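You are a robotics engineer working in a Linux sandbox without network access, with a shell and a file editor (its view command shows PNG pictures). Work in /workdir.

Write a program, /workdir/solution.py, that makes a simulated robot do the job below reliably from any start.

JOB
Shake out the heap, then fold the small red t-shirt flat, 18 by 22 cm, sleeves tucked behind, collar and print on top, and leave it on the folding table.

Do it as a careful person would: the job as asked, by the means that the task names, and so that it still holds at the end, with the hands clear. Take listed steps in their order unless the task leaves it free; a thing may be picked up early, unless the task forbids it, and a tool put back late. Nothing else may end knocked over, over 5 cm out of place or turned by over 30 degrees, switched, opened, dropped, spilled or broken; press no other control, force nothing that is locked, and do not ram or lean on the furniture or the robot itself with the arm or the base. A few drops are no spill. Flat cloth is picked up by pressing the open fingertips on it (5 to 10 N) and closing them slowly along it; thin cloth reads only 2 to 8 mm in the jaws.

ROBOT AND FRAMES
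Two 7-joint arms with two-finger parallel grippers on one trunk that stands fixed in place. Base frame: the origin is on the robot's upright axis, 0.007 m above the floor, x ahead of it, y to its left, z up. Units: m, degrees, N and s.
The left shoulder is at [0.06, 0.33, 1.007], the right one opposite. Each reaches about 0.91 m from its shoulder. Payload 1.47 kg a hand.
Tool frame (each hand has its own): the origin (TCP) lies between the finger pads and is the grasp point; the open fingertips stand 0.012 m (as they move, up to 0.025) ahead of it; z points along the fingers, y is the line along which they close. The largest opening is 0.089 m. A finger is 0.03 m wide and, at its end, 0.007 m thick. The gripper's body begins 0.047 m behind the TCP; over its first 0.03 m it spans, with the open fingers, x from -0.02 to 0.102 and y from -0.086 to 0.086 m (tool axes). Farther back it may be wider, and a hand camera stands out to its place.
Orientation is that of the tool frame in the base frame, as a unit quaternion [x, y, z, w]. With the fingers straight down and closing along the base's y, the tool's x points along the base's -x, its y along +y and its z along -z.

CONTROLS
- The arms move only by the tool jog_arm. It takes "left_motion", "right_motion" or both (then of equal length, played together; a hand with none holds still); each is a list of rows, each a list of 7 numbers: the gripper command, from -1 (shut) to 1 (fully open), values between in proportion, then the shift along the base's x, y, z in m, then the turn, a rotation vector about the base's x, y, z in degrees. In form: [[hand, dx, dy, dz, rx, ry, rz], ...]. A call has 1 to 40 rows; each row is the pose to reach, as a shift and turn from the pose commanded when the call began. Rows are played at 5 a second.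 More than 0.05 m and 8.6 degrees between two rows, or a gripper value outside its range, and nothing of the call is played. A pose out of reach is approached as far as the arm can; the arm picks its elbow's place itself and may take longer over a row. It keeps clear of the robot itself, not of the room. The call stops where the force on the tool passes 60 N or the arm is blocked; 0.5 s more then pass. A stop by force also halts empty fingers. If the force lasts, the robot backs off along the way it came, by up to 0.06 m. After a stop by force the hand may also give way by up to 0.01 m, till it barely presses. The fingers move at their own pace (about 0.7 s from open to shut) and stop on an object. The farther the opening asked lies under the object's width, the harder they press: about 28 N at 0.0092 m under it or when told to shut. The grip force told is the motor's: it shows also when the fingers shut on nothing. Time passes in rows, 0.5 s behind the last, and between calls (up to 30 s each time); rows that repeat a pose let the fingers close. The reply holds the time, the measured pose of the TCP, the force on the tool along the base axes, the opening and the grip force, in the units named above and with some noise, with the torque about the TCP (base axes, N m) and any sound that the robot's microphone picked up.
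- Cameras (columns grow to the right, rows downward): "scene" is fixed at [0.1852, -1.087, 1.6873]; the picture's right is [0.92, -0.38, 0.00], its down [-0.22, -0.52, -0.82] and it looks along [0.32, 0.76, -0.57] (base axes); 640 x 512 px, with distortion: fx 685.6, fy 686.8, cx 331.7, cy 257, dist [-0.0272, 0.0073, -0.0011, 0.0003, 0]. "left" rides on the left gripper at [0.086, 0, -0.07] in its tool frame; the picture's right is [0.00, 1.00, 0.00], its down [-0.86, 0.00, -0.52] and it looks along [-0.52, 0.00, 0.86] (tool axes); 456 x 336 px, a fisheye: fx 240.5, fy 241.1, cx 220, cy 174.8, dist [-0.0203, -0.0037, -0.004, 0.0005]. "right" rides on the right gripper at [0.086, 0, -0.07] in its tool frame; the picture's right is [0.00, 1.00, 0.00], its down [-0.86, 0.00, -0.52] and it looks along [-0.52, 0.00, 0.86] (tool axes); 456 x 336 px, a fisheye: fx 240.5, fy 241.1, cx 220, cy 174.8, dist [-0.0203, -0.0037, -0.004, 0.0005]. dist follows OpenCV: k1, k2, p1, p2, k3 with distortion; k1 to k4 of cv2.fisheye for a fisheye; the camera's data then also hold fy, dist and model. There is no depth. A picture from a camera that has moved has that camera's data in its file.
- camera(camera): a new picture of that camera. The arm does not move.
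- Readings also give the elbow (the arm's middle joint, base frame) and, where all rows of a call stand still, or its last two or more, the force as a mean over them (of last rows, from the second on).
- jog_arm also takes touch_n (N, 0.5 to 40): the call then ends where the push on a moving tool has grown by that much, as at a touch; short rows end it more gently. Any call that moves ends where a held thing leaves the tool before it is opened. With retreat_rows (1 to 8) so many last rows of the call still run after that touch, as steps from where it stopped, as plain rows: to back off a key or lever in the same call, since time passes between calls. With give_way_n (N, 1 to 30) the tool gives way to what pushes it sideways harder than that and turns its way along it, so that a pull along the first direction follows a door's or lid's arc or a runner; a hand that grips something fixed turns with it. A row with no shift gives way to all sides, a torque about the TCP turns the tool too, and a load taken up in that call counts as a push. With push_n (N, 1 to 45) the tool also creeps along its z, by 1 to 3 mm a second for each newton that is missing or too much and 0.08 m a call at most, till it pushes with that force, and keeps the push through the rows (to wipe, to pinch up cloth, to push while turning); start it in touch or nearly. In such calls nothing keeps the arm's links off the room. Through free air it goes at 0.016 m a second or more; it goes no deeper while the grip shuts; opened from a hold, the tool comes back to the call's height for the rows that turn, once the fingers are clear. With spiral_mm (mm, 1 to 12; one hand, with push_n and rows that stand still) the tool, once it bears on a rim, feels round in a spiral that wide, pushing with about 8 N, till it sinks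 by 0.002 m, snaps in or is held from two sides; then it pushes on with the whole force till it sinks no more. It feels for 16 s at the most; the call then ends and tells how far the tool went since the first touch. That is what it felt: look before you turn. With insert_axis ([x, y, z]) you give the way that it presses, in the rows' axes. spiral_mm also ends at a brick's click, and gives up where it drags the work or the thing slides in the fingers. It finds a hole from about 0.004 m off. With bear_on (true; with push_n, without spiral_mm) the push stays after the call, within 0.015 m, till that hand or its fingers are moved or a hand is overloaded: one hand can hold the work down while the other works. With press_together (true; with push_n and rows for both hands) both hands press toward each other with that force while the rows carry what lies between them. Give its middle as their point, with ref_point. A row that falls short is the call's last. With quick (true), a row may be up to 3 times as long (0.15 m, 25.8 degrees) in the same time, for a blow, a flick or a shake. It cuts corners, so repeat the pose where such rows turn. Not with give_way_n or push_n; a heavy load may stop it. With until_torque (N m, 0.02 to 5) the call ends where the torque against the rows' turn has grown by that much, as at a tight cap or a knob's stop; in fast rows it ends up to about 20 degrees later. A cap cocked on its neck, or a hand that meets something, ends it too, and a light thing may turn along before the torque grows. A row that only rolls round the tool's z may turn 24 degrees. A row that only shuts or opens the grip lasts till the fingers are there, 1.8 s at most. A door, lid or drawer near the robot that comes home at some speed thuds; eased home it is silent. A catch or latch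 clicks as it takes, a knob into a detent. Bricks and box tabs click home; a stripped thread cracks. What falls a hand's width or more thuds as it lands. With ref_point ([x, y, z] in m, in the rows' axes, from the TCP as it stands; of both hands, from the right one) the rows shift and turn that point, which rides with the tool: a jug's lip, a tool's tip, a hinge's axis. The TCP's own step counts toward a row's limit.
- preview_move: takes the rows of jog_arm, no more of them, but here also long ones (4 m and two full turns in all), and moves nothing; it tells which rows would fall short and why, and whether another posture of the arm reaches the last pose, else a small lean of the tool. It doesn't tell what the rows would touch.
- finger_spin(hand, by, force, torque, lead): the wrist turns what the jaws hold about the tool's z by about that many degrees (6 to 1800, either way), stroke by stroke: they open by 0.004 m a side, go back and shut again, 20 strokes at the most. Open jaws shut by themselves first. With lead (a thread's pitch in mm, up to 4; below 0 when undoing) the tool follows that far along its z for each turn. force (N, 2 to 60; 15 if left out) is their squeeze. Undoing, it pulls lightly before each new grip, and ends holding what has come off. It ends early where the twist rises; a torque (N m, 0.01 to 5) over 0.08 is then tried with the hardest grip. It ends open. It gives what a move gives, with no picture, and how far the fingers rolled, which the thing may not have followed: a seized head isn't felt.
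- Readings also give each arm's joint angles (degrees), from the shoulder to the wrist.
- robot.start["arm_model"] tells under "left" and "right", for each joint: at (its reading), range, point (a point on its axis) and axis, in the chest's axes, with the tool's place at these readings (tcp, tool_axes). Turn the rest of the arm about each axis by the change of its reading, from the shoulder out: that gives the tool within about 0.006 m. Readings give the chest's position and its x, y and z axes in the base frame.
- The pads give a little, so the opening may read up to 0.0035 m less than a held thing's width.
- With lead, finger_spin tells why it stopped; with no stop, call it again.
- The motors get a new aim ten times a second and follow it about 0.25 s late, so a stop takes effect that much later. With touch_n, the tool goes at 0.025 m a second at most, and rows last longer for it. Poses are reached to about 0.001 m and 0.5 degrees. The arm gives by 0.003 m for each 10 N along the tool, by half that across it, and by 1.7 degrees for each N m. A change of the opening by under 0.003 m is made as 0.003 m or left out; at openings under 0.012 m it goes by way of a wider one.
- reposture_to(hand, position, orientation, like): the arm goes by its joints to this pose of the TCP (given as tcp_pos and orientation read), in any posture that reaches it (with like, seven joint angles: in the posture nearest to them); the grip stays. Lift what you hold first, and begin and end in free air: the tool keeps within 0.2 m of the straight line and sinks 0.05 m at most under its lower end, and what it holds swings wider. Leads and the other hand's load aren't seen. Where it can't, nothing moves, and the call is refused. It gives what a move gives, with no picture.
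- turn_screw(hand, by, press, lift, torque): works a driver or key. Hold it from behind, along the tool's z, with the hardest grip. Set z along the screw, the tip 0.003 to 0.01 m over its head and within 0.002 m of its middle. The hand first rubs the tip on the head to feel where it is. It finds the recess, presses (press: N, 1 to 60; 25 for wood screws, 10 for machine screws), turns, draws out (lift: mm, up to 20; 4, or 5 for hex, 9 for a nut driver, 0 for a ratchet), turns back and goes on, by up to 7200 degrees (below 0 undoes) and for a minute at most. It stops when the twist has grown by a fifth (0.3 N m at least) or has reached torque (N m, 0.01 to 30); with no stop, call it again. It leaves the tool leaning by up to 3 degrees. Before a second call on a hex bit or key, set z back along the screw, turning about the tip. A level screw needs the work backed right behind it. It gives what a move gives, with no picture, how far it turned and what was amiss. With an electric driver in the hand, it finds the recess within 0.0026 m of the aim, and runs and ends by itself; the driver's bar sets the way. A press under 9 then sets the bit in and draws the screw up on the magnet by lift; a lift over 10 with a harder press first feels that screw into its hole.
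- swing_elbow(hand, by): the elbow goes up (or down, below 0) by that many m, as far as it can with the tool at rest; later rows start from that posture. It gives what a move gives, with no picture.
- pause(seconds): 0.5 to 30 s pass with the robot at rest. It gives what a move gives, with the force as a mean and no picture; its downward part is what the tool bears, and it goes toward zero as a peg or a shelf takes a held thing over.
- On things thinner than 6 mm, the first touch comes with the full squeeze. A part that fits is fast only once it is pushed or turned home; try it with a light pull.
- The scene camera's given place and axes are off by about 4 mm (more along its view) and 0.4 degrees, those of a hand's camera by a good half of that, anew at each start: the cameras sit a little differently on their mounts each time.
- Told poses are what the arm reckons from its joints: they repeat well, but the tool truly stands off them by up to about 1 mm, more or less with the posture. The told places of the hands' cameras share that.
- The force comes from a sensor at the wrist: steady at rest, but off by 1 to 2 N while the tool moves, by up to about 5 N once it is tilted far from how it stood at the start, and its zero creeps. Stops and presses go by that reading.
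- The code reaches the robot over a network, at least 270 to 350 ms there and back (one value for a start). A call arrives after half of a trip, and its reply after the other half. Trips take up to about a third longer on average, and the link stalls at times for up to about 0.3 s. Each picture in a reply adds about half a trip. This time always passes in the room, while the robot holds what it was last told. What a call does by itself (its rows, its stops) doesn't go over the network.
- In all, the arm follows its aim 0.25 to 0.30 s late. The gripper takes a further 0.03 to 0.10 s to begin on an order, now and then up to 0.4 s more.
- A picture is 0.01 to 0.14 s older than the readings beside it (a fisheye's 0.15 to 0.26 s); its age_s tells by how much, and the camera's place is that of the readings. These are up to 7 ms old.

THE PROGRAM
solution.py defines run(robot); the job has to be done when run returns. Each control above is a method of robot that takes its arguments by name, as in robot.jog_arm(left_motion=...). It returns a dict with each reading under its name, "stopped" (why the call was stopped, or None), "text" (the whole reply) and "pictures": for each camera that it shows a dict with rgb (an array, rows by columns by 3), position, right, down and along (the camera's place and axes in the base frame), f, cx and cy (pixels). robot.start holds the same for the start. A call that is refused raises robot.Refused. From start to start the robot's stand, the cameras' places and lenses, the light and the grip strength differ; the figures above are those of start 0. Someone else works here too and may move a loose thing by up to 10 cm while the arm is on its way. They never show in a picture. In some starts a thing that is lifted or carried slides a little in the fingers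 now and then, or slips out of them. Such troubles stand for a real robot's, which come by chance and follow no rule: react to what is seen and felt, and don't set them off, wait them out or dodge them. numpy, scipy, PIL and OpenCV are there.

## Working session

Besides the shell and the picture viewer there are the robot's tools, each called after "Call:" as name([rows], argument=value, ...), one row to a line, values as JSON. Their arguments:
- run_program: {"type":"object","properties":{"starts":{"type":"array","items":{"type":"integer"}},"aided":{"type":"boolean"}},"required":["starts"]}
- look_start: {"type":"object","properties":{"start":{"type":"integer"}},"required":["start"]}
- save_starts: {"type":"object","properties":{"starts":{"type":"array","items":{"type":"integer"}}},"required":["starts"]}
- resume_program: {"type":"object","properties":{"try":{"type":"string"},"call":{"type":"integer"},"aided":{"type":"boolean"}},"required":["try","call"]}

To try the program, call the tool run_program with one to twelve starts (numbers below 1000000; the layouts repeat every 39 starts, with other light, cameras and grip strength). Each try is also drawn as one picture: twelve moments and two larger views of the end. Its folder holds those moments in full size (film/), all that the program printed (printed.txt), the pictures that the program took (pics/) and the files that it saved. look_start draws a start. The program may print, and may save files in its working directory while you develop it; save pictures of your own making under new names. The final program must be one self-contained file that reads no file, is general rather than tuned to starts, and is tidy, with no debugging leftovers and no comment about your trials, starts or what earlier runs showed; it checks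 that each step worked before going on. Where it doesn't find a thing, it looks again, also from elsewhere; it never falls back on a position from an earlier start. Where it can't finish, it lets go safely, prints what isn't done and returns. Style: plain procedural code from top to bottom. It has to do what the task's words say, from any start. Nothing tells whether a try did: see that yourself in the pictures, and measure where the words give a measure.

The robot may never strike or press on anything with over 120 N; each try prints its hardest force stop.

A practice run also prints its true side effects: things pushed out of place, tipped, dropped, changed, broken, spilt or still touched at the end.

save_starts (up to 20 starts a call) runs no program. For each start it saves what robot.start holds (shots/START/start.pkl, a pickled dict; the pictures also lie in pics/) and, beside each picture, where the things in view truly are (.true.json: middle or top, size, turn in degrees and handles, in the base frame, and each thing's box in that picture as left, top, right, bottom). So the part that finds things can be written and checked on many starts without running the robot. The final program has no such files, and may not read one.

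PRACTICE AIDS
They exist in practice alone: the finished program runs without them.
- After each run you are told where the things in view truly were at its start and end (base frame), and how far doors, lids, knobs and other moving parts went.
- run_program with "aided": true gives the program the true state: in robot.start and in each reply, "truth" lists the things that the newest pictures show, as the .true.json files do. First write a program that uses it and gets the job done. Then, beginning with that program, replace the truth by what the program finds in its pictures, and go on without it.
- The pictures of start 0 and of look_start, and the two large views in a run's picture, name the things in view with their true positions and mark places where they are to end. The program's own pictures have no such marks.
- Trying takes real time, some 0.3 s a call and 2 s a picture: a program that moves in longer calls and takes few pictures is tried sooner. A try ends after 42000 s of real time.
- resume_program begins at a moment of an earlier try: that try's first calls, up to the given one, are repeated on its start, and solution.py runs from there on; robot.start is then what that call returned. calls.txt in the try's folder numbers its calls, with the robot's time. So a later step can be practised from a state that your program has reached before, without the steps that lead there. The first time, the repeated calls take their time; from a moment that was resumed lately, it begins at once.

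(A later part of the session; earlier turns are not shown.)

```bash
cd /workdir/dev && python3 strip.py /tmp/x.py; wc /tmp/x.py; ls parts; ls ../runs | tail -5
```

```text
unused []
1875 lines; long: [1470, 1598, 1755]
 1874 12204 94784 /tmp/x.py
10_motion.py
20_vision.py
22_table.py
25_shirt.py
30_handling.py
40_shaking.py
50_folding.py
60_main.py
033_start254
033_start263
033_start46
033_start48
033_start55
```

```bash
cd /workdir/dev && cat parts/50_folding.py parts/60_main.py
```

```text
# ---------------------------------------------------------------- folding

HALF_STRIP = WIDTH / 2 - 0.012
CAR_BELOW_COLLAR = 0.14
SMOOTH_AREA = 0.133
PATS = ((0.08, 0.024), (0.08, -0.024), (0.045, 0), (0.01, 0.024), (0.01, -0.024), (-0.025, 0), (-0.055, 0.024),
        (-0.055, -0.024), (-0.085, 0))
DRAG_STYLES = ((0.8, 1), (0.8, 0), (0.4, 1), (0.2, 0), (0.5, 0.5), (0, 1), (-0.3, 0))


def fold_way(spot, point, tool, lean):
    """Waypoints that carry a pinch over in an arc. The wrist leans ahead, so that the cloth's edge falls forward."""
    way, shares = unit(spot["travel"]), np.array([0, 0.06, 0.2, 0.4, 0.6, 0.8, 0.94, 1])
    roll = at(across(way), 0) * (0 if lean is None else np.radians(lean) - np.arcsin(-tool[:2, 2] @ way))
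    last = turn(roll) @ tool
    clearance = np.interp(np.linalg.norm(spot["travel"]), [0.06, 0.2], [0.01, 0.022]) + 0.012 * abs(last[2, 1])
    travel = spot["travel"] - spot.get("bite", 0) * abs(tool[:2, 1] @ across(way)) * way  # jaws set askew bite deeper
    end = at(point[:2] + travel + 0.02 * (tool - last)[:2, 2], pinch_height(last) + clearance)
    arcs = 2 * np.sqrt(shares * (1 - shares))
    heights = np.maximum(spot["apex"] * arcs, spot["rise"] * (1 - shares ** 2))
    return [(point + share * (end - point) + [-spot["sway"] * arc ** 2, 0, height], turn(share * roll) @ tool, None)
            for share, arc, height in zip(shares, arcs, heights)]


def drag_way(spot, point, tool, style):
    """Waypoints that drag a pinch along its path. The style tells by what shares the wrist turns along and straightens up."""
    turning, straightening = style
    upright, way = turn_between(tool, fingers_down(yaw_of(tool))), []
    for share, (shift, angle) in zip(np.linspace(0, 1, len(spot["path"])), spot["path"]):
        turned = turn(np.radians(turning * angle) * UP) @ turn(share * straightening * upright) @ tool
        way.append((at(point[:2] + shift + 0.02 * (tool - turned)[:2, 2], pinch_height(turned) + 0.012), turned, None))
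    return way


def carrying(spots, way_of, styles, begin):
    """Rows that carry the pinches in the first of the styles that the arms can do."""
    return first(plan({hand: way_of(spot, begin[hand]["point"], begin[hand]["tool"], style)
                       for hand, spot in spots.items()}, begin, step=0.03, margin=0.006) for style in styles)


def way_to_carry(spots, way_of, styles):
    effort = {"tries": 200, "unlike": 0.1} if len(spots) == 2 else {}
    return approach(spots, lambda state: carrying(spots, way_of, styles, state), **effort)


def carry(view, spots, way_of, styles, makeshifts):
    """Pinch the spots, carry them and let go; False, with nothing moved, if the arms can't."""
    way = way_to_carry(spots, way_of, styles)
    log("carry", {hand: (spot["point"], spot.get("travel"), spot.get("rise")) for hand, spot in spots.items()}, styles, bool(way) or rig["why"])
    if way:
        pinch(view, spots, way)
        perform(carrying(spots, way_of, styles + makeshifts, posture()), "carry the cloth")
        let_go(spots, {hand: spot["stroke"] for hand, spot in spots.items()})
    return bool(way)


def fold(view, options, last_resort=True):
    """Fold by the first of these sets of spots that the arms can manage; with the wrists leaning back as a last resort."""
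    choices = [(spots, leans) for spots in options for leans in ((45, 25), (8, None, -8))]
    choices += [(spots, (-25,)) for spots in options if last_resort]
    return any(carry(view, spots, fold_way, leans, (None, 0, -20, -40)) for spots, leans in choices)


def measured(lie, points):
    """How far points lie from the hem toward the collar, and to the left of the shirt's middle line."""
    return spun(points - lie["hem"], -lie["angle"]).T


def rim_spot(view, tip):
    """The point to pinch at a tip of the shirt's rim."""
    inward = unit(MAP[view["shirt"] & (np.linalg.norm(MAP - tip, axis=-1) < 0.04)].mean(0) - tip)
    return np.maximum(tip + 0.011 * inward, SAFELY_ON)


def pulling_spot(point, shift):
    return {"point": point, "closing": bearing(shift), "opening": 0.037, "stroke": 0.035 * unit(shift),
            "path": [(0 * shift, 0), (shift, 0)], "shift": shift}


def overhang_of(lie):
    return FRONT - placed(lie, CUT)[:, 0].min()


def spread_area(view, lie):
    """The area that the shirt covers, with what should be hanging over the table's edge."""
    return area_of(view["shirt"] | cells_within(placed(lie, CUT)) & (MAP[..., 0] < FRONT))


def smoothing_spots(view, lie):
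    """Spots from which to draw a thrown shirt's two far corners out to where they belong, the farther off first."""
    rim, spots = outline(view["shirt"]), []
    for corner, side in itertools.product(("sleeve", "hem"), (1, -1)):
        points = on_cut(lie, rim) * [1, side]
        tip = np.argmax(points @ heading(60 if corner == "sleeve" else 135))
        if corner == "sleeve":
            narrow = max(HALF_CUT["armpit"][1] - points[abs(points[:, 0] - 0.15) < 0.02, 1].max(initial=0), 0)
            short = max((HALF_CUT[corner] - points[tip] - [0, narrow]) @ [1, 0.55], 0)
            off = np.array([short + 0.012, narrow + max(0.025, overhang_of(lie) - 0.03)])
        else:
            off = np.clip(HALF_CUT[corner] - points[tip], [-1, 0], [0, 1]) + [-0.012, 0.012]
        point, shift = rim_spot(view, rim[tip]), spun(off.clip(-0.09, 0.09) * [1, side], lie["angle"])
        shift = np.clip(point + shift, np.minimum(point, SAFELY_ON), np.maximum(point, [0.3, 0.14])) - point
        if placed(lie, np.multiply(HALF_CUT[corner], [1, side]))[0] > 0 and np.linalg.norm(shift) > 0.032:
            spots.append({**pulling_spot(point, shift), "corner": (corner, side)})
    return sorted(spots, key=lambda spot: -np.linalg.norm(spot["shift"]))


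def smooth_out(view, lie):
    """Draw out one corner of a shirt that was thrown onto its face but lies creased; False if that is of no use."""
    thrown = rig["thrown"]
    if not thrown or thrown["face_up"] or not lie["sure"] or lie["face_up"] or holds(rig["far"]):
        return False
    smooth = spread_area(view, lie) > SMOOTH_AREA and overhang_of(lie) < 0.07
    if smooth or spread_area(view, lie) < 0.085 or abs(wrap(lie["angle"] - thrown["angle"])) > 30:
        return False
    for spot in smoothing_spots(view, thrown):
        due = spot["corner"] not in rig["smoothed"]
        if due and carry(view, {rig["near"]: spot}, drag_way, DRAG_STYLES[1::-1], ()):
            log("smooth", spot["corner"], spot["shift"])
            rig["smoothed"].append(spot["corner"])
            return True
    return False


def flap_spots(view, lie):
    """Spots from which to fold in what stands out beside the strip: short sleeves, long ones, hem corners, stray tips."""
    rim = outline(view["shirt"])
    rim = rim[(rim[:, 0] < 0.04) | (rim[:, 1] < 0.16)]  # no pinch right by the towel warmer
    along, aside = measured(lie, rim)
    edges = [np.median(np.append(aside[(abs(along - 0.3) < 0.08) & (side * aside > 0)], side)) for side in (1, -1)]
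    creases = [edge - np.sign(edge) * HALF_STRIP for edge in edges if abs(edge) < 0.125]
    middle, spots = np.mean(creases or 0), []
    for sleeve, side in itertools.product((True, False), (1, -1)):
        tip = np.argmax(np.where(along > 0.2, side * aside - 0.5 * abs(along - HALF_CUT["sleeve"][0]), -1) if sleeve else
                        np.where(along < 0.16, side * aside - 0.15 * along, -1))
        point, way = rim_spot(view, rim[tip]), heading(lie["angle"] - 90 * side)
        flap = side * (measured(lie, point)[1] - middle) - HALF_STRIP
        travel = max(0.055 + 1.45 * flap, 0.09) if sleeve else max(0.02 + 2.05 * flap, 0.06)
        rank = 2 if not sleeve else 3 if flap < 0.04 else int(flap > 0.12)
        if side * (aside[tip] - middle) > HALF_STRIP + 0.023:
            spots.append({"point": point, "closing": lie["angle"] + 90, "opening": 0.035, "bite": 0.03,
                          "travel": travel * way, "stroke": 0.04 * way, "rise": 0.005, "sway": 0,
                          "apex": 0.01 + travel / 4, "sleeve": sleeve, "rank": rank})
    log("edges", edges, [spot["travel"] for spot in spots])
    return sorted(spots, key=lambda spot: (spot["rank"], len(pinch_tools(rig["near"], spot))))


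def flap_options(lie, spot):
    """The spot for either hand. A corner of the hem that is out of reach is taken a little way up the side."""
    return [{hand: {**spot, "point": spot["point"] + shift * heading(lie["angle"])}}
            for shift in ((0,) if spot["sleeve"] else (0, 0.025, 0.05)) for hand in (rig["near"], rig["far"])]


def neck_depth(lie):
    """How far the rim dips between the collar's ends. A collar that is turned over shows no dip."""
    along, aside = on_cut(lie, lie["rim"]).T
    left, middle, right = (along[abs(aside - y) < half].max(initial=0) for y, half in ((0.05, 0.025), (0, 0.008), (-0.05, 0.025)))
    return (left + right) / 2 - middle


def ready_to_fold(view, lie, lenience):
    """Whether the shirt lies flat on its face, with its sleeves and hem within reach."""
    if not lie["sure"] or lie["face_up"] or spread_area(view, lie) < 0.124 - 0.011 * lenience:
        return False
    if neck_depth(lie) < 0.003 - 0.003 * lenience:
        return False
    marks = np.array([(0.05, 0.154, 0.04), (0.13, 0.153, 0.018), (0.2, 0.152, 0.018), (0.395, 0.11, 0.016),
                      (0.41, 0.07, 0.014), (0.0, 0.09, 0.04), (0.0, 0.0, 0.04), (0.33, 0.17, 0.045)])
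    off = cKDTree(lie["rim"]).query([placed(lie, marks[:, :2] * [1, side]) for side in (1, -1)])[0]
    log("marks", *[" ".join(str(round(1000 * value)) for value in row) for row in off])
    sleeve_out = off[:, -1].max() > 0.018
    return np.all(off < marks[:, 2] + 0.012 * lenience) and sleeve_out and all(
        any(way_to_carry(spots, fold_way, (25, None, -25)) for spots in flap_options(lie, spot))
        for spot in flap_spots(view, lie))


def fold_flap(view, lie, spot):
    options = flap_options(lie, spot)
    if not fold(view, options[:2]) and not fold(view, options[2:]):
        raise Hindered("could not reach the shirt's side")


def strip_lie(view, lie):
    """The lie set along the middle of the strip that is left once both sides are folded in."""
    along, aside = measured(lie, MAP[view["shirt"]])
    slope, offset = np.polyfit(along, aside, 1)
    return {"hem": lie["hem"] + spun([along.max() - LENGTH, offset], lie["angle"]), "size": 1.0,
            "angle": lie["angle"] + np.degrees(np.arctan(slope))}


def strip_corners(view, lie):
    """Points just inside the strip's corners, in the shirt's own axes: the shoulders, then the hem's ends."""
    rim = measured(lie, outline(view["shirt"])).T
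    return np.array([rim[np.argmax(rim @ [end, 1.2 * side])] - [0.01 * end, 0.01 * side]
                     for end in (1, -1) for side in (1, -1)])


def halving_options(lie, corners, rise):
    """Spots for both hands at the strip's shoulders. Lifting them by `rise` draws the hem nearer, for a shorter way.

    If the way leads past the towel warmer, the later options sway out from it."""
    drawn, way = np.interp(rise, [0.01, 0.19, 0.233], [0, 0.105, 0.15]), -heading(lie["angle"])
    points = np.maximum(placed(lie, corners[:2]) + 0.005 * rig["setbacks"] * way, SAFELY_ON)
    ends = points + np.outer(2 * (measured(lie, points)[0] - LENGTH + HEIGHT) - 0.018 - drawn, way)
    order = min([0, 1], [1, 0], key=lambda order: crowding(*points[order]) + crowding(*ends[order]))
    return [{hand: {"point": points[i], "closing": lie["angle"], "tilt": 22, "squareness": 0.01, "opening": 0.035,
                    "travel": ends[i] - points[i], "rise": rise, "sway": sway, "apex": 0.14, "stroke": 0.05 * way}
             for hand, i in zip(HANDS, order)} for sway in ((0, 0.045, 0.07) if ends[:, 1].max() > 0.2 else (0,))]


def fold_in_half(view, lie, rises):
    """Carry both shoulders over to the hem; False, with nothing moved, if the hands can't from here."""
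    options = [spots for rise in rises for spots in halving_options(lie, strip_corners(view, lie), rise)]
    return fold(view, options, len(rises) > 1)


def strip_goals(lie):
    """Lies along the table's front, as far toward the near arm as the far hand can follow."""
    side, near, far = SIDE[rig["far"]], shoulder(rig["near"])[:2], shoulder(rig["far"])[:2]
    track = np.column_stack([np.full(40, FRONT + 0.04), np.linspace(-0.28, 0.135, 40)])[::int(side)] - far
    within = (np.linalg.norm(track, axis=1) < 0.82) & (side * unit(track) @ across(near - far) > 0.175)
    limit, goals = far[1] + track[within.argmax(), 1], []
    slants = (10, 0.022, 0), (-5, 0.014, 0.04), (20, 0.022, 0)  # each with its room to the edge and its lead
    for toward_far, (slant, room, lead), shift in itertools.product((False, True), slants, (0, 0.03, -0.03, 0.06)):
        angle = side * (90 - slant if toward_far else -90 - slant)
        reach = LENGTH / 2 * heading(angle)[1]
        middle = min(limit + side * (abs(reach) - 0.02), 0.2 - reach) + side * (lead + shift)
        goal = {"hem": np.array([FRONT + room - spun(STRIP, angle)[:, 0].min(), middle - reach]),
                "angle": angle, "size": 1.0}
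        if placed(goal, STRIP)[:, 1].min() > RIGHT + 0.02 and not UNDER_WARMER[cell_of(placed(goal, STRIP))].any():
            goals.append(goal)
    return [goal for goal in goals if abs(wrap(goal["angle"] - lie["angle"] + 40 * side)) < 100]


def dragging_spots(lie, goal, corners):
    """Pairs of spots at the strip's two ends from which it can be dragged to the goal; leading corners first."""
    spin, middle = wrap(goal["angle"] - lie["angle"]), np.array([LENGTH / 2, 0])
    shares = np.linspace(0, 1, 8)
    paths = np.array([(1 - share) * placed(lie, middle) + share * placed(goal, middle)
                      + spun(corners - middle, lie["angle"] + share * spin) for share in shares])
    paths[1:] += np.maximum(SAFELY_ON - 0.02 - paths[1:].min(1, keepdims=True), 0)
    inward = unit(paths[:, [1, 0, 3, 2]] - paths)
    pushing = (np.diff(paths, axis=0) * inward[1:]).sum(2).clip(0).sum(0) * [6, 6, 2, 2]
    options = []
    for pair in itertools.permutations(range(4), 2):
        reach = max(np.linalg.norm(paths[:, i] - shoulder(hand)[:2], axis=1).max() for hand, i in zip(HANDS, pair))
        if pair[0] // 2 != pair[1] // 2 and reach < 0.87:
            cost = max(crowding(*step) for step in paths[:, pair]) + pushing[list(pair)].sum()
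            options.append((cost, {hand: {"point": np.maximum(paths[0, i], SAFELY_ON), "closing": lie["angle"] + 90,
                                          "opening": 0.035, "stroke": 0.035 * unit(paths[-1, i] - paths[-1, i ^ 1]),
                                          "path": list(zip(paths[:, i] - paths[0, i], shares * spin))}
                                   for hand, i in zip(HANDS, pair)}))
    return [spots for cost, spots in sorted(options, key=lambda option: option[0])[:4]]


def tug_spot(view, goal):
    """A spot on the strip's rim from which one hand can draw it, unturned, toward the goal."""
    rim, middle = outline(view["shirt"]), MAP[view["shirt"]].mean(0)
    shift = np.maximum(placed(goal, [LENGTH / 2, 0]) - middle, SAFELY_ON - rim.min(0))
    return pulling_spot(rim[np.argmax(unit(rim - middle) @ shift)] - 0.012 * unit(shift), shift)


def swivel(view, lie, rises):
    """Drag the strip to where both hands can fold it in half, or a part of the way; gives how it should lie then."""
    corners = strip_corners(view, lie)
    workable = (goal for leans in ((None, 25, 0), (-25,)) for rise in rises for goal in strip_goals(lie)[:6]
                if way_to_carry(halving_options(goal, corners, rise)[-1], fold_way, leans))

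    def dragged(goal):
        log("goal", goal)
        return any(carry(view, spots, drag_way, DRAG_STYLES[:4], DRAG_STYLES[4:])
                   for spots in dragging_spots(lie, goal, corners))

    goal = first(goal for goal in itertools.islice(workable, 3) if dragged(goal))
    if goal:
        return goal
    for goal in strip_goals(lie)[:1]:
        spot, spin = tug_spot(view, goal), wrap(goal["angle"] - lie["angle"])
        if np.linalg.norm(spot["shift"]) > 0.03 and carry(view, {rig["near"]: spot}, drag_way, DRAG_STYLES[:2], ()):
            return {**lie, "hem": lie["hem"] + spot["shift"]}
        halfway = {**lie, "hem": (lie["hem"] + goal["hem"]) / 2, "angle": lie["angle"] + spin / 2}
        if abs(spin) > 20 and dragged(halfway):
            return halfway
    raise Hindered("could not bring the shirt's shoulders within reach")


def pat(point, closing):
    """Press lightly on the folded shirt with the open fingertips, if the near hand can get there."""
    hand = rig["near"]
    for _, tool in pinch_tools(hand, {"point": point, "closing": closing})[:8]:
        on_table = pinch_height(tool) + 0.0125 * tool[2, 2]
        over = route({hand: (at(point, 0.1), tool, WIDE)})
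        rows = over and plan({hand: [(at(point, on_table + 0.035), None, None, 2)]}, over[-1])
        if rows:
            perform(over + rows, "reach the folded shirt", quick=True)
            perform(plan({hand: [(at(point, on_table), None, None)]}, step=0.005, margin=0), "pat the fold", touch_n=4)
            return let_go([hand])
    log("no pat", point, rig["why"])
    return None


def box_round(rim, angle):
    """The smallest rectangle round a rim, turned about like `angle`: its turn, its middle, its length and width."""
    angle = min(angle + np.arange(-20, 21), key=lambda angle: np.ptp(spun(rim, -angle), axis=0).prod())
    points = spun(rim, -angle)
    return angle, spun((points.min(0) + points.max(0)) / 2, angle), np.ptp(points, axis=0)


def flaw_of(view, lie, lenience):
    """What is wrong with the folded shirt; None if nothing is. `lenience` runs from 0 to 1."""
    eye, packet = to_table(view["picture"]["position"]), morph(view["shirt"], cv2.MORPH_CLOSE, 0.03)
    red, yellow = -np.diff(view["tone"]).transpose(2, 0, 1)
    inner = morph(packet, cv2.MORPH_ERODE, 0.006)
    printed, car = inner & (red < 0.6 * np.median(red[packet])), inner & (yellow > np.median(yellow[packet]) + 0.45)
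    if area_of(car) < 0.0008 or area_of(printed) < 0.006 - 0.0012 * lenience:
        log("rect", area_of(printed) * 1e4)
        return "the print does not lie open on top"
    rim, car = [eye[:2] + (points - eye[:2]) * (1 - z / eye[2]) for points, z in ((outline(packet), 0.01), (MAP[car], 0.026))]
    angle, middle, (length, width) = box_round(rim, lie["angle"])
    car = spun(car - middle, -angle)
    aside, short = abs(np.percentile(car[:, 1], [1, 99]).mean()), length / 2 + np.median(car[:, 0]) - CAR_BELOW_COLLAR
    filled = cv2.contourArea(rim.astype(np.float32)) / (length * width)
    log("rect", width, length, filled, area_of(printed) * 1e4, aside, short)
    if max(abs(length - HEIGHT), abs(width - WIDTH)) > 0.02 + 0.012 * lenience:
        return f"the fold is off size, {100 * width:.0f} by {100 * length:.0f} cm"
    if filled < 0.82 - 0.07 * lenience or aside > 0.018 + 0.012 * lenience:
        return "the fold is lopsided"
    if abs(short - 0.004) > 0.022 + 0.02 * lenience:
        return "the collar does not lie at the end of the fold"
    if area_of(packet & ~ON_TABLE) > 0.0015:
        return "the shirt hangs over the table's edge"
    return None


# ---------------------------------------------------------------- the job

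ROBOT_TIME, REAL_TIME, ATTEMPT_TIME = 4000, 36000, 450


def attempts_left():
    """For about how many attempts there is still time, by the robot's clock and by the real one."""
    passed = rig["now"]["t"] - rig["start"]["t"]
    allowed = min(ROBOT_TIME, REAL_TIME * passed / (time.time() - rig["began"]))
    return (allowed - passed) / ATTEMPT_TIME


def fresh_attempt(side):
    """The state in which the work on a heap begins; its first corner is sought at the back and toward `side`."""
    rig.update(tried=[], draws=0, thrown=None, promising=np.array([0.7, side]))
    return {"throws": 0, "lie": None, "shape": CUT, "flaps": 0, "drags": 0, "halved": False, "patted": False}


def next_step(attempt):
    """Look at the shirt and do what is due; True once it is folded as asked. Raises Spoilt if it has to be redone."""
    lie = attempt["lie"]
    view = look(placed(lie, [0.1 if attempt["halved"] else 0.21, 0])[1] if lie else -0.07)
    lenience = np.interp(attempts_left(), [1.2, 3.5], [1, 0])

    # Shake it out until it lies flat on its face.
    if not lie:
        lie = recognise(view, rig["thrown"])
        log("lie", lie["score"], lie["sure"], "up" if lie["face_up"] else "down", wrap(lie["angle"]), lie["hem"], lie["size"], "area", area_of(view["shirt"]))
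        if smooth_out(view, lie):
            return False
        lenience = np.interp(attempt["throws"], [5, 14], [lenience, 1])
        if holds(rig["far"]) or not (attempt["throws"] and ready_to_fold(view, lie, lenience)):
            shake_out(view, lie)
            attempt["throws"] += 1
            return False

    # Pat the finished fold flat and check it.
    if attempt["halved"] and not attempt["patted"]:
        attempt["patted"] = True
        for point in MAP[view["shirt"]].mean(0) + spun(PATS, lie["angle"]):
            pat(point, lie["angle"] + 90)
        return False
    if attempt["halved"]:
        flaw = flaw_of(view, lie, lenience)
        if flaw:
            raise Spoilt(flaw)
        return True

    # Fold the sleeves and sides onto the back.
    rim = outline(view["shirt"])
    lie = tracked(rim, lie, attempt["shape"])
    if not lie:
        raise Spoilt("the shirt lost its shape")
    attempt.update(lie=lie, shape=on_cut(lie, rim))
    flaps = flap_spots(view, lie)
    if flaps and attempt["flaps"] < 7:
        fold_flap(view, lie, flaps[0])
        attempt["flaps"] += 1
        return False

    # Fold the collar's end over onto the hem's, after turning the strip to where both hands can do so.
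    lie = strip_lie(view, lie)
    attempt.update(lie=lie, shape=on_cut(lie, rim))
    length, width = box_round(rim, lie["angle"])[2]
    log("strip", width, length, lie)
    if abs(width - WIDTH) > 0.035 + 0.012 * lenience or length < 0.36 or attempt["drags"] > 3:
        raise Spoilt("the sides are not folded in evenly")
    rises = (0.01, 0.19, 0.233)
    attempt["halved"] = fold_in_half(view, lie, rises if attempt["drags"] else rises[:1])
    if not attempt["halved"]:
        attempt["lie"] = swivel(view, lie, rises)
        attempt["drags"] += 1
    return False


def shake_out_and_fold():
    """Work step by step, starting over from the shaking when a fold is spoilt."""
    attempt = fresh_attempt(0)
    while attempts_left() > (-0.5 if attempt["lie"] else 0):
        try:
            if next_step(attempt):
                return
            rig["setbacks"] = 0
        except Hindered as trouble:
            log("HINDERED", *str(trouble).split(), rig["why"])
            put_down(not attempt["lie"])
            rig["setbacks"] += 1
            start_over = attempt["lie"] and (isinstance(trouble, Spoilt) or rig["setbacks"] > 4)
            if rig["setbacks"] > 10 or start_over and attempts_left() < 0.9:
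                raise
            if start_over:
                attempt, rig["setbacks"] = fresh_attempt(SIDE[rig["far"]]), 0
    raise Hindered("the time ran out")


def run(robot):
    rig.update(robot=robot, start=robot.start, now=robot.start, grip=dict.fromkeys(HANDS, WIDE), setbacks=0,
               began=time.time(), luck=np.random.default_rng(0))
    try:
        find_table()
        shake_out_and_fold()
        print("The shirt is shaken out and folded, and lies on the table with its collar and print on top.")
    except (Hindered, robot.Refused) as trouble:
        for hand in HANDS:
            if rig["grip"][hand] == SHUT:
                play(leaving_rows([hand]))
        print(f"Not done: the shirt is not folded as asked ({trouble}).")
```

```bash
cd /workdir/dev && for n in 1470 1598 1755; do sed -n "${n}p" /tmp/x.py; done; cat wt.sh; cat kb.sh; cat e21.py | head -80
```

```text
    """Waypoints that drag a pinch along its path. The style tells by what shares the wrist turns along and straightens up."""
    left, middle, right = (along[abs(aside - y) < half].max(initial=0) for y, half in ((0.05, 0.025), (0, 0.008), (-0.05, 0.025)))
    rim, car = [eye[:2] + (points - eye[:2]) * (1 - z / eye[2]) for points, z in ((outline(packet), 0.01), (MAP[car], 0.026))]
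#!/bin/bash
rm -rf /tmp/fake/w_start*; export OMP_NUM_THREADS=1 OPENBLAS_NUM_THREADS=1
echo "$@" | xargs -n1 -P2 timeout 280 python3 world.py
python3 brief.py /tmp/fake/w_start*
#!/bin/bash
export OMP_NUM_THREADS=1 OPENBLAS_NUM_THREADS=1
echo "$@" | xargs -n2 -P2 timeout 560 python3 kb.py | sort -k2 -n | paste -d'|' - -
CAP1,CAP2,WALL=1500,1700,9500
def variant(): pass
_flaw=flaw_of
def flaw_of(view,lie,slack):
    photograph('scene'); f=_flaw(view,lie,0); print('done' if not f else 'Not',f)
    try: close_look(MAP[view['shirt']].mean(0))
    except Hindered as e: log('exp',*str(e).split(),rig['why'])
    return f or ('again' if time.time()-rig['w']<6500 else None)
```

```bash
cd /workdir/dev && cat parts/40_shaking.py
```

```text
# ---------------------------------------------------------------- shaking out

HEM_CORNERS = np.multiply(HALF_CUT["hem"], [[1, 1], [1, -1]])
OUTWARD_STROKES = {hand: np.array([-0.025, 0.035 * SIDE[hand]]) for hand in HANDS}


def shake_rows(hands, begin, stroke):
    middle = np.mean([begin[hand]["point"] for hand in hands], axis=0)
    steps = [{hand: (middle + 0.96 * (begin[hand]["point"] - middle) - drop * UP, None, None) for hand in hands}
             for drop in (stroke, 0, stroke, 0, 0)]
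    return plan(together(*steps), begin, **FASTEST)


def shake(hands):
    """Jerk the hanging shirt up and down."""
    rows = first(shake_rows(hands, posture(), stroke) for stroke in (0.13, 0.08, 0.04, 0.0))
    perform(rows, "shake the shirt", quick=True)
    check_hold(hands)


def trail_rows(hand, begin):
    """Rows that hang the shirt from one hand, and rows that then draw it along the table toward the far arm."""
    held, side = begin[hand]["point"], SIDE[rig["far"]]
    lift = at(held[:2] - 0.03 * heading(outward(hand, held)), max(held[2], 0.15))
    for half, z, toward, x in itertools.product((0.23, 0.15), (0.54, 0.45), (side, -side), (-0.07, -0.1)):
        ys = np.array([0.03 - half, 0.11 - half, half]) * toward - 0.05
        poses = [(point, relaxed(hand, point), None) for point in np.column_stack([[x] * 3, ys, [z, z - 0.09, 0.045]])]
        up = plan({hand: [(lift, None, None, 2), poses[0]]}, begin, **BRISK)
        out = up and plan({hand: poses[1:]}, up[-1], **BRISK)
        if out and shake_rows([hand], up[-1], 0.08):
            return up, out
    return None, None


def leave_drawn_out(hand, rows):
    """Let go at the end of a draw. The shirt's trailing end, which hung lowest, is the one to take next."""
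    way = unit((rows[-1][hand]["point"] - rows[0][hand]["point"])[:2])
    rig.update(tried=[], draws=rig["draws"] + 1, promising=-way, thrown=None)
    let_go([hand], {hand: 0.04 * way})


def shake_by_one_hand(hand):
    up, out = trail_rows(hand, posture())
    perform(up, "lift the shirt", quick=True)
    shake([hand])
    perform(out, "draw the shirt out", quick=True)
    leave_drawn_out(hand, out)


def span_of(state):
    """The line from the right hand to the left: its middle, the way it faces and its length."""
    left, right = state["left"]["point"][:2], state["right"]["point"][:2]
    return (left + right) / 2, wrap(bearing(left - right) - 90), np.linalg.norm(left - right)


def yaw_of(tool):
    """The side that the camera would be on if the fingers were swung straight down."""
    return np.degrees(np.arctan2(tool[1, 0] + tool[0, 1], tool[0, 0] - tool[1, 1]))


def both_hands(begin, middle, facing, gap, z):
    """Waypoints at the ends of a level line; the hands turn along with it as far as is easy."""
    step = {}
    for hand in HANDS:
        point = at(middle + SIDE[hand] * gap / 2 * heading(facing + 90), z)
        yaw = yaw_of(begin[hand]["tool"]) + facing - span_of(begin)[1]
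        yaw = outward(hand, point) + np.clip(wrap(yaw - outward(hand, point)), -75, 75)
        step[hand] = point, relaxed(hand, point, yaw), None
    return step


def stretch_rows(begin, gap):
    middle, facing, _ = span_of(begin)
    return plan(together(both_hands(begin, middle, facing, gap, begin["left"]["point"][2])), begin, step=0.01)


def hoist_rows(begin):
    """Rows that lift two pinches and turn the shirt to hang along the table's front, with room to stretch it."""
    middle, facing, gap = span_of(begin)
    goals = (-0.11, -0.06), (-0.14, -0.02), (-0.13, -0.1), (-0.2, -0.06), (-0.08, -0.14)
    for lead, goal in itertools.product((0.0, 0.2), goals):
        steps = [both_hands(begin, middle + max(share, lead) * (goal - middle), (1 - share) * facing, gap,
                            0.13 + 0.3 * share ** 0.6) for share in np.linspace(0, 1, 3 + int(abs(facing) / 25))]
        rows = plan(together(*steps), begin, **BRISK)
        if rows and stretch_rows(rows[-1], 0.52):
            return rows
    return None


def stretch():
    """Draw the hands apart until the cloth between them is just taut."""
    perform(first(stretch_rows(posture(), gap) for gap in (0.52, 0.48, 0.42)), "stretch the shirt", touch_n=3)
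    check_hold(HANDS)


def fling_rows(begin, site, depth, backswing):
    """Rows to the start of a swing, the swing that throws the shirt out and lays it down, and the way that it flies.

    The site tells where the hands end, how they face, that way, and how far they travel against it in coming down."""
    (end, facing, way, travel), gap = site, span_of(begin)[2] - 0.008
    ahead = np.minimum([0.24] * 6 + [0.23, 0.17, 0.11, 0.06, 0], travel)
    ahead[:3] -= backswing * np.array([1, 1, 0.55])
    heights = 0.04 + np.array([0.39, 0.41, 0.38, 0.32, 0.43, 0.36, 0.22, 0.11, 0.05, 0.01, 0]) * min(1, depth / 0.38)
    steps = [both_hands(begin, end + x * way, facing, gap, z) for x, z in zip(ahead, heights)]
    outset = both_hands(begin, end + (travel - 0.4 * backswing) * way, facing, gap, heights[0])
    ready = plan(together(outset), begin, **BRISK)
    swing = ready and plan(together(*steps), ready[-1], **FASTEST)
    return (ready, swing, way) if swing and len(swing) == len(steps) else None


def awkwardness(places):
    """How far these places lie beyond where the hands can pinch: over the table's end or by the towel warmer."""
    beyond = np.maximum(-0.31 - places[:, 1], places[:, 1] - np.interp(places[:, 0], [-0.1, 0], [0.2, 0.12]))
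    return 100 * (beyond.clip(0) ** 2).sum()


def forward_sites(gap, depth, xs, wanted):
    """Sites for a throw toward the wall, best first. The `wanted` points should land where they are easy to pinch."""
    half, sites = np.array([0, gap / 2]), []
    for x, y, travel in itertools.product(xs, np.arange(-0.2, 0.08, 0.01), np.arange(0, 0.25, 0.02)):
        end, top = np.array([x, y]), min(depth + 0.09, 0.47)
        if all(np.linalg.norm(at(end + [travel, 0] + SIDE[hand] * half, top) - shoulder(hand)) < 0.89 for hand in HANDS):
            cost = awkwardness(end + np.vstack([wanted, half, -half])) - travel - 0.7 * x - 0.1 * SIDE[rig["far"]] * y
            sites.append((cost, end, 0, heading(0), travel))
    return [site[1:] for site in sorted(sites, key=lambda site: site[0])]


def sideways_sites():
    """Sites for a throw by the hem along the table, toward the near arm; first those that leave the least hanging over."""
    side, sites = SIDE[rig["far"]], []
    for slant, x, y, travel in itertools.product(range(0, 21, 5), (0.02, 0, -0.02), (0.17, 0.19, 0.21), (0.24, 0.2)):
        facing, cost = side * (90 - slant), 0.0045 * slant - x + 0.3 * y - travel
        sites.append((cost, np.array([x, side * y - 0.07]), facing, -heading(facing), travel))
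    return [site[1:] for site in sorted(sites, key=lambda site: site[0])]


def hung(grips, points):
    """Points of the cut when the shirt hangs from two grips: how far below them and to the left of their middle."""
    along = unit(grips[0] - grips[1])
    below = across(along) * np.sign(([0.22, 0.0] - grips[0]) @ across(along) + 1e-9)
    return (points - (grips[0] + grips[1]) / 2) @ np.column_stack([below, along])


def slide_rows(shift):
    """Rows that shift both hands just over the table, with the shirt's edge between them."""
    begin = posture()
    middle, facing, gap = span_of(begin)
    steps = [both_hands(begin, middle + share * shift, facing, gap, 0.042) for share in (0.5, 1)]
    return plan(together(*steps), begin, margin=0.004)


def make_sure_it_landed():
    """If none of the thrown shirt is seen beyond the hands, draw it further onto the table, lest it slide off."""
    x, landed = span_of(posture())[0][0], np.zeros_like(ON_TABLE)
    for camera in ("scene", *HANDS):
        landed |= shirt_cells(photograph(camera)) & ON_TABLE & (MAP[..., 0] > x + 0.06)
        if area_of(landed) > 0.012:
            return
    log("short landing", area_of(landed))
    inward = np.arange(-0.06 - x, 0.02, -0.02)
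    if len(inward):
        perform(first(slide_rows(shift * heading(0)) for shift in inward), "get the shirt onto the table")


def thrown_lie(grips, way):
    """How the shirt would lie if it were spread out this way from the hands, which hold these points of the cut."""
    middle, facing, _ = span_of(posture())
    face_up = ([0.22, 0.0] - grips[0]) @ across(grips[0] - grips[1]) * (way @ heading(facing)) > 0
    left, right = grips * [1, -1 if face_up else 1]
    angle = facing + 90 - bearing(left - right)
    return {"hem": middle - spun((left + right) / 2, angle), "angle": angle, "size": 1.0, "face_up": face_up}


def shake_by_both_hands(grips, may_keep):
    """Lift, stretch and shake the pinched shirt and throw it out flat; `grips` are the held points of the cut, if known.

    A shirt thrown by unknown or opposite corners lands doubled; then the far hand may keep its hold for the next throw."""
    perform(hoist_rows(posture()), "lift the shirt", quick=True)
    check_hold(HANDS)
    stretch()
    shake(HANDS)
    stretch()
    gap = span_of(posture())[2]
    known = grips is not None and abs(np.linalg.norm(grips[0] - grips[1]) - gap) < 0.08
    by_hem = known and grips[:, 0].min() < 0.12
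    by_edge = hung(grips, CUT)[:, 0].min() > -0.07 if known else gap < 0.39
    by_sleeves = not by_hem and not by_edge and (known or not may_keep)
    to_front = by_edge or by_sleeves and gets_ahead()
    last = by_hem and by_edge and not thrown_lie(grips, heading(0))["face_up"]
    if known:
        depth, wanted = max(hung(grips, CUT)[:, 0].max(), 0.27), hung(grips, CUT if last else HEM_CORNERS)
    else:
        depth, wanted = np.interp(gap, [0.38, 0.46], [0.38, 0.29]), [(0.25, 0.2), (0.25, -0.2)]
    sites = forward_sites(gap, depth, (-0.125, -0.14) if to_front else (-0.115,), wanted)
    throws = [(site, backswing) for some in (sites[:12], sites[12:]) for backswing in (0.22, 0.14, 0.05) for site in some]
    if by_hem and by_edge and grips[:, 0].max() < 0.12 and not last and not gets_ahead():
        throws = [(site, 0.22) for site in sideways_sites()] + throws  # thrown behind the hands, it lands on its face
    ready, swing, way = first(fling_rows(posture(), site, depth, backswing) for site, backswing in throws) or [None] * 3
    perform(ready, "carry the shirt", quick=True)
    perform(swing, "lay the shirt out", quick=True)
    log("laid", gap, known, last, span_of(swing[3])[0] - span_of(swing[-1])[0], span_of(swing[-1])[:2])
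    rows = to_front and slide_rows(-0.03 * way)
    if rows:
        perform(rows, "draw the shirt smooth")
    if way[0] > 0.5:
        make_sure_it_landed()
    rig.update(draws=0, smoothed=[], promising=np.array([-0.3, SIDE[rig["far"]]] if last else [1.0, 0.0]),
               thrown=thrown_lie(grips, way) if known and by_edge else None)
    strokes = {hand: OUTWARD_STROKES[hand] @ [way, heading(span_of(posture())[1] + 90)] for hand in HANDS}
    let_go([rig["near"]] if may_keep and (not known or by_hem and gap > 0.46) else HANDS, strokes)


def put_down(shaking):
    """After a setback: open the hands. A shirt that is being shaken is drawn out along the table first."""
    keeper = first(hand for hand in (rig["near"], rig["far"]) if shaking and holds(hand) and tcp_of(hand)[2] > 0.08)
    others = [hand for hand in HANDS if hand != keeper and rig["grip"][hand] < 0.9]
    if others:
        play(leaving_rows(others))
    if keeper:
        rows = first(route({OTHER[keeper]: pose}) for pose in parking_poses(OTHER[keeper]))
        if rows:
            play(rows, quick=True)
        up, out = trail_rows(keeper, posture())
        if up:
            play(up + out, quick=True)
            return leave_drawn_out(keeper, out)
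        low = at(np.clip(tcp_of(keeper)[:2], (-0.08, -0.2), (0.1, 0.05)), 0.06)
        rows = plan({keeper: [(low, relaxed(keeper, low), None)]}, margin=0.0)
        if rows:
            play(rows, quick=True)
        play(leaving_rows([keeper]))


def crowding(left, right):
    """0 where both hands can pinch at these points with ease, up to 1 where they hardly can, more where not."""
    shares = np.linspace(0, 1, 12)[:, None]
    arms = [point + shares * (shoulder(hand)[:2] - point) for hand, point in zip(HANDS, (left, right))]
    reach = max(np.linalg.norm(arm[0] - arm[-1]) for arm in arms)
    apart = np.linalg.norm(arms[0][:, None] - arms[1], axis=2)
    passing = min(apart[-1].min(), apart[:, -1].min())
    warmer = np.linalg.norm(np.maximum([0.05, 0.21] - np.vstack(arms), 0), axis=1).min()
    crossed = abs(wrap(bearing(left - right) - 90 + rig["yaw"]))
    return max(0, (reach - 0.82) / 0.05, (0.15 - apart.min()) / 0.16, (0.21 - passing) / 0.09, (0.12 - warmer) / 0.05,
               (crossed - 70) / 50)


def far_reach(x, aside):
    """How far it is from the far shoulder to a place of a thrown shirt, `aside` of its middle toward the far arm."""
    return np.linalg.norm([x, SIDE[rig["far"]] * aside - 0.07] - shoulder(rig["far"])[:2])


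def gets_ahead():
    """Whether the far hand reaches well beyond the table's front, so that a throw toward the wall can be a long one."""
    return far_reach(0.12, 0.155) < 0.86


def throws_needed(grips):
    """About how many throws have to follow one by these grips, until the shirt lies flat on its face.

    It lands so when each hand holds the hem's corner of its own side, when thrown sideways by the other corners, or when
    thrown by the near hand's side. Other throws are of use if they put a corner of the hem where the far hand gets it."""
    side = SIDE[rig["far"]]
    (far_at_hem, near_at_hem), (far_y, near_y) = (grips[:, 0] < 0.12)[::int(side)], side * grips[::int(side), 1]
    crossing = np.interp(far_reach(-0.125, -0.16), [0.78, 0.82, 0.86, 0.92], [0, 0.8, 1.3, 3])
    own, other = (0, 1.1 + crossing) if gets_ahead() else (0.6 + 0.5 * crossing, 0)
    if far_at_hem and near_at_hem:
        off = np.linalg.norm(HEM_CORNERS[:, None] - grips, axis=2).min(0).max()
        return min(4 * off, 0.6) + (own if far_y > near_y else other)
    if not far_at_hem and not near_at_hem:
        if abs(far_y - near_y) < 0.36:
            return 4.2
        return (1.1 if gets_ahead() else 2.7) + min(own if far_y > near_y else other, 1.5 if gets_ahead() else 0.4)
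    if far_y * near_y < 0.015:
        return 2.9 if far_at_hem else 4.0 + 0.4 * crossing
    overhang = -6 * hung(grips, CUT)[:, 0].min()
    if far_at_hem:
        return overhang + (1.4 + own if far_y > 0 else 0.75)
    return overhang + crossing + (0.8 if far_y > 0 else 1.3 + other)


def corner_spots(view, lie):
    """Places to pinch at the corners of the lying shirt, with the point of the cut there and a measure of doubt.

    What the far hand still holds is among them, and is surer than any new pinch."""
    spots, mirror = [], [1, -1 if lie["face_up"] else 1]
    for corner, inward, bend in corners_of(view["shirt"]):
        grip = on_cut(lie, corner)
        near = np.linalg.norm(lie["rim"] - corner, axis=1) < 0.05
        doubt = 0.4 * (1 - lie["match"][near].mean()) + 4 * min(SPREAD[0].query(grip)[0], 0.1) if lie["sure"] else 0
        depth = np.interp(bend, [45, 65], [0.018, 0.009]) if lie["sure"] or not rig["draws"] else 0.018
        point = np.maximum(corner + depth * inward, SAFELY_ON)
        if view["shirt"][cell_of(point)]:
            spots.append({"point": point, "closing": bearing(inward), "opening": 0.04, "held": False,
                          "grip": on_cut(lie, point) * mirror, "doubt": doubt + max(0, 1 - bend / 70)})
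    if holds(rig["far"]):
        point = tcp_of(rig["far"])[:2]
        grip = on_cut(lie, point) * mirror
        for corner in HEM_CORNERS:
            grip = 0.96 * corner if np.linalg.norm(grip - corner) < 0.11 else grip
        spots = [spot for spot in spots if np.linalg.norm(spot["point"] - point) > 0.17]
        spots.append({"point": point, "held": True, "grip": grip, "doubt": -0.8})
    return spots


def making_way(begin, spot):
    """Rows that carry the near hand's pinch round to where it lets the far hand take and lift its spot."""
    near, far = rig["near"], rig["far"]
    held = begin[near]["point"][:2]
    start = bearing(held - spot["point"])
    radius = np.clip(0.85 * np.linalg.norm(held - spot["point"]), 0.22, 0.3)
    for angle in sorted(SIDE[near] * np.array([-20, 10, 40, 70, 95]), key=lambda angle: abs(angle - start)):
        arc = [at(spot["point"] + radius * heading(angle), 0.11) for angle in np.linspace(start, angle, 4)[1:]]
        if arc[-1][1] > RIGHT - 0.08 and crowding(**{near: arc[-1][:2], far: spot["point"]}) < 0.6:
            rows = plan({near: [(at(held - 0.01 * heading(outward(near, held)), 0.07), None, None)]
                         + [(point, relaxed(near, point), None) for point in arc]}, begin, step=0.06, swing=20)
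            if rows and (hoist_rows(rows[-1]) if spot["held"] else approach({far: spot}, hoist_rows, rows[-1], tries=4)):
                return rows
    return None


def pinch_pair(view, pair):
    """Pinch two corners, at once or one after the other; False, with nothing moved, if neither can be done."""
    near, far, closing = rig["near"], rig["far"], bearing(pair["left"]["point"] - pair["right"]["point"])
    pair = {hand: {**pair[hand], "closing": closing} for hand in HANDS}
    free = {hand: spot for hand, spot in pair.items() if not spot["held"]}
    way = crowding(pair["left"]["point"], pair["right"]["point"]) < 1 and approach(free, hoist_rows)
    if way:
        pinch(view, free, way)
        return True
    way = approach({near: pair[near]}, lambda state: making_way(state, pair[far]), tries=2)
    if way:
        pinch(view, {near: pair[near]}, way)
        perform(making_way(posture(), pair[far]), "make way for the other hand", quick=True)
        if far in free:
            pinch(view, {far: pair[far]}, approach({far: pair[far]}, hoist_rows))
    return bool(way)


def passing_rows(begin, goal):
    """Rows that carry the near hand's pinch round the towel warmer and set it down."""
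    near, held = rig["near"], begin[rig["near"]]["point"][:2]
    lift = at(held - 0.02 * heading(outward(near, held)), 0.08)
    ways = ([np.array([x, 0.08, 0.12]), at(goal - [0, 0.05], 0.09), at(goal, 0.04)] for x in (-0.02, -0.07))
    return first(plan({near: [(lift, None, None, 2)] + [(point, relaxed(near, point), None) for point in way]}, begin,
                      step=0.06, swing=20) for way in ways)


def pass_corner(view, pair):
    """Like pinch_pair, for a hem at the back: the near hand first lays the far hand's corner down beside the shirt."""
    near, far = rig["near"], rig["far"]
    goal = np.array([-0.1, max(MAP[view["shirt"]][:, 1].max() + 0.05, 0.22)])
    way = approach({near: pair[far]}, lambda state: passing_rows(state, goal), tries=4)
    log("pass", goal, bool(way) or rig["why"])
    if not way:
        return False
    pinch(view, {near: pair[far]}, way)
    perform(passing_rows(posture(), goal), "pass a corner over", quick=True)
    let_go([near], {near: np.array([-0.01, 0.04])})
    view = look(0)
    spots = corner_spots(view, {**recognise(view), "sure": False})
    passed = min(spots, key=lambda spot: np.linalg.norm(spot["point"] - goal), default=None)
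    others = [spot for spot in spots if 0.2 < np.linalg.norm(spot["point"] - passed["point"]) < 0.36]
    rearmost = max(others, key=lambda spot: spot["point"][0] - 0.1 * spot["doubt"], default=None)
    if not rearmost or not pinch_pair(view, {far: passed, near: rearmost}):
        raise Hindered("lost track of the hem")
    return True


def pair_cost(left, right, sure):
    """The lower, the sooner a throw by these two spots leads to the shirt lying flat; infinite if it is of no use.

    Of a shirt whose cut can't be made out, the ends of a long draw are worth a throw, and so is a corner that has
    fallen forward from between two such ends."""
    apart = np.linalg.norm(left["point"] - right["point"])
    cost = left["doubt"] + right["doubt"] + 0.4 * min(1, crowding(left["point"], right["point"]))
    if sure and apart > 0.17:
        grips = np.array([left["grip"], right["grip"]])
        repeats = sum(np.abs(grips - earlier).max() < 0.08 for earlier in rig["tried"][-4:])
        return cost + throws_needed(grips) + 0.3 * repeats ** 2
    if rig["draws"] and apart > max(0.43 - 0.06 * rig["draws"], 0.25):
        return cost - 4 * apart
    held, free = (left, right) if left["held"] else (right, left)
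    forward = free["point"][0] - held["point"][0]
    if held["held"] and forward > 0.1 + 0.25 * free["doubt"] and free["doubt"] < 0.25 and 0.18 < apart < 0.45:
        return cost + 5 - 2 * forward
    return np.inf


def draw_cost(spot, middle, sure):
    """The like for drawing the shirt out by one spot, which then ends up in the far hand."""
    if sure and spot["grip"][0] < 0.06:
        suits = (SIDE[rig["far"]] * spot["grip"][1] > 0) == gets_ahead()
        return spot["doubt"] + (3.7 if suits else 4.5) - 0.15 * len(rig["tried"])
    return spot["doubt"] + 5.6 - 4 * (spot["point"] - middle) @ rig["promising"]


def shake_out(view, lie):
    """One round of shaking, by the most promising corners that the hands can take.

    A shapeless shirt is hung from one corner and drawn out long; after that it is thrown by two corners."""
    near, far, spots = rig["near"], rig["far"], corner_spots(view, lie)
    middle = MAP[view["shirt"]].mean(0)
    options = [(draw_cost(spot, middle, lie["sure"]), [spot]) for spot in spots if not spot["held"]]
    pairs = itertools.product(*[[spot for spot in spots if (hand == far if spot["held"] else pinch_tools(hand, spot))]
                                for hand in HANDS])
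    options += [(pair_cost(left, right, lie["sure"]), [left, right]) for left, right in pairs]
    hem = [spot for corner in HEM_CORNERS for spot in spots
           if np.linalg.norm(spot["grip"] - corner) < 0.03 and spot["point"][0] > 0.03]
    if lie["sure"] and len(hem) == 2 and far == "left":  # only on the left does the table go on beside the shirt
        hem = min(hem, hem[::-1], key=lambda pair: pair_cost(*pair, True))
        options.append((pair_cost(*hem, True) + 0.9, hem))
    options.sort(key=lambda option: option[0] + rig["luck"].random() * (0.1 + 0.5 * rig["setbacks"]))
    for cost, chosen in options:
        if cost == np.inf or holds(far) and (cost > options[0][0] + 0.8 or not any(spot["held"] for spot in chosen)):
            break
        if len(chosen) == 2:
            pair = dict(zip(HANDS, chosen))
            grips = np.array([spot["grip"] for spot in chosen]) if lie["sure"] else None
            log("pair", cost, chosen[0]["point"], chosen[1]["point"], grips, "held" * bool(holds(far)))
            if pinch_pair(view, pair) or chosen is hem and pass_corner(view, pair):
                rig["tried"] += [grips] * lie["sure"]
                return shake_by_both_hands(grips, not any(spot["held"] for spot in chosen))
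        else:
            way = approach({near: chosen[0]}, lambda state: trail_rows(near, state)[1], tries=4)
            log("single", cost, chosen[0]["point"], bool(way))
            if way:
                pinch(view, {near: chosen[0]}, way)
                return shake_by_one_hand(near)
    if not holds(far):
        raise Hindered("found no corner of the shirt within reach")
    return let_go([far], OUTWARD_STROKES)
```

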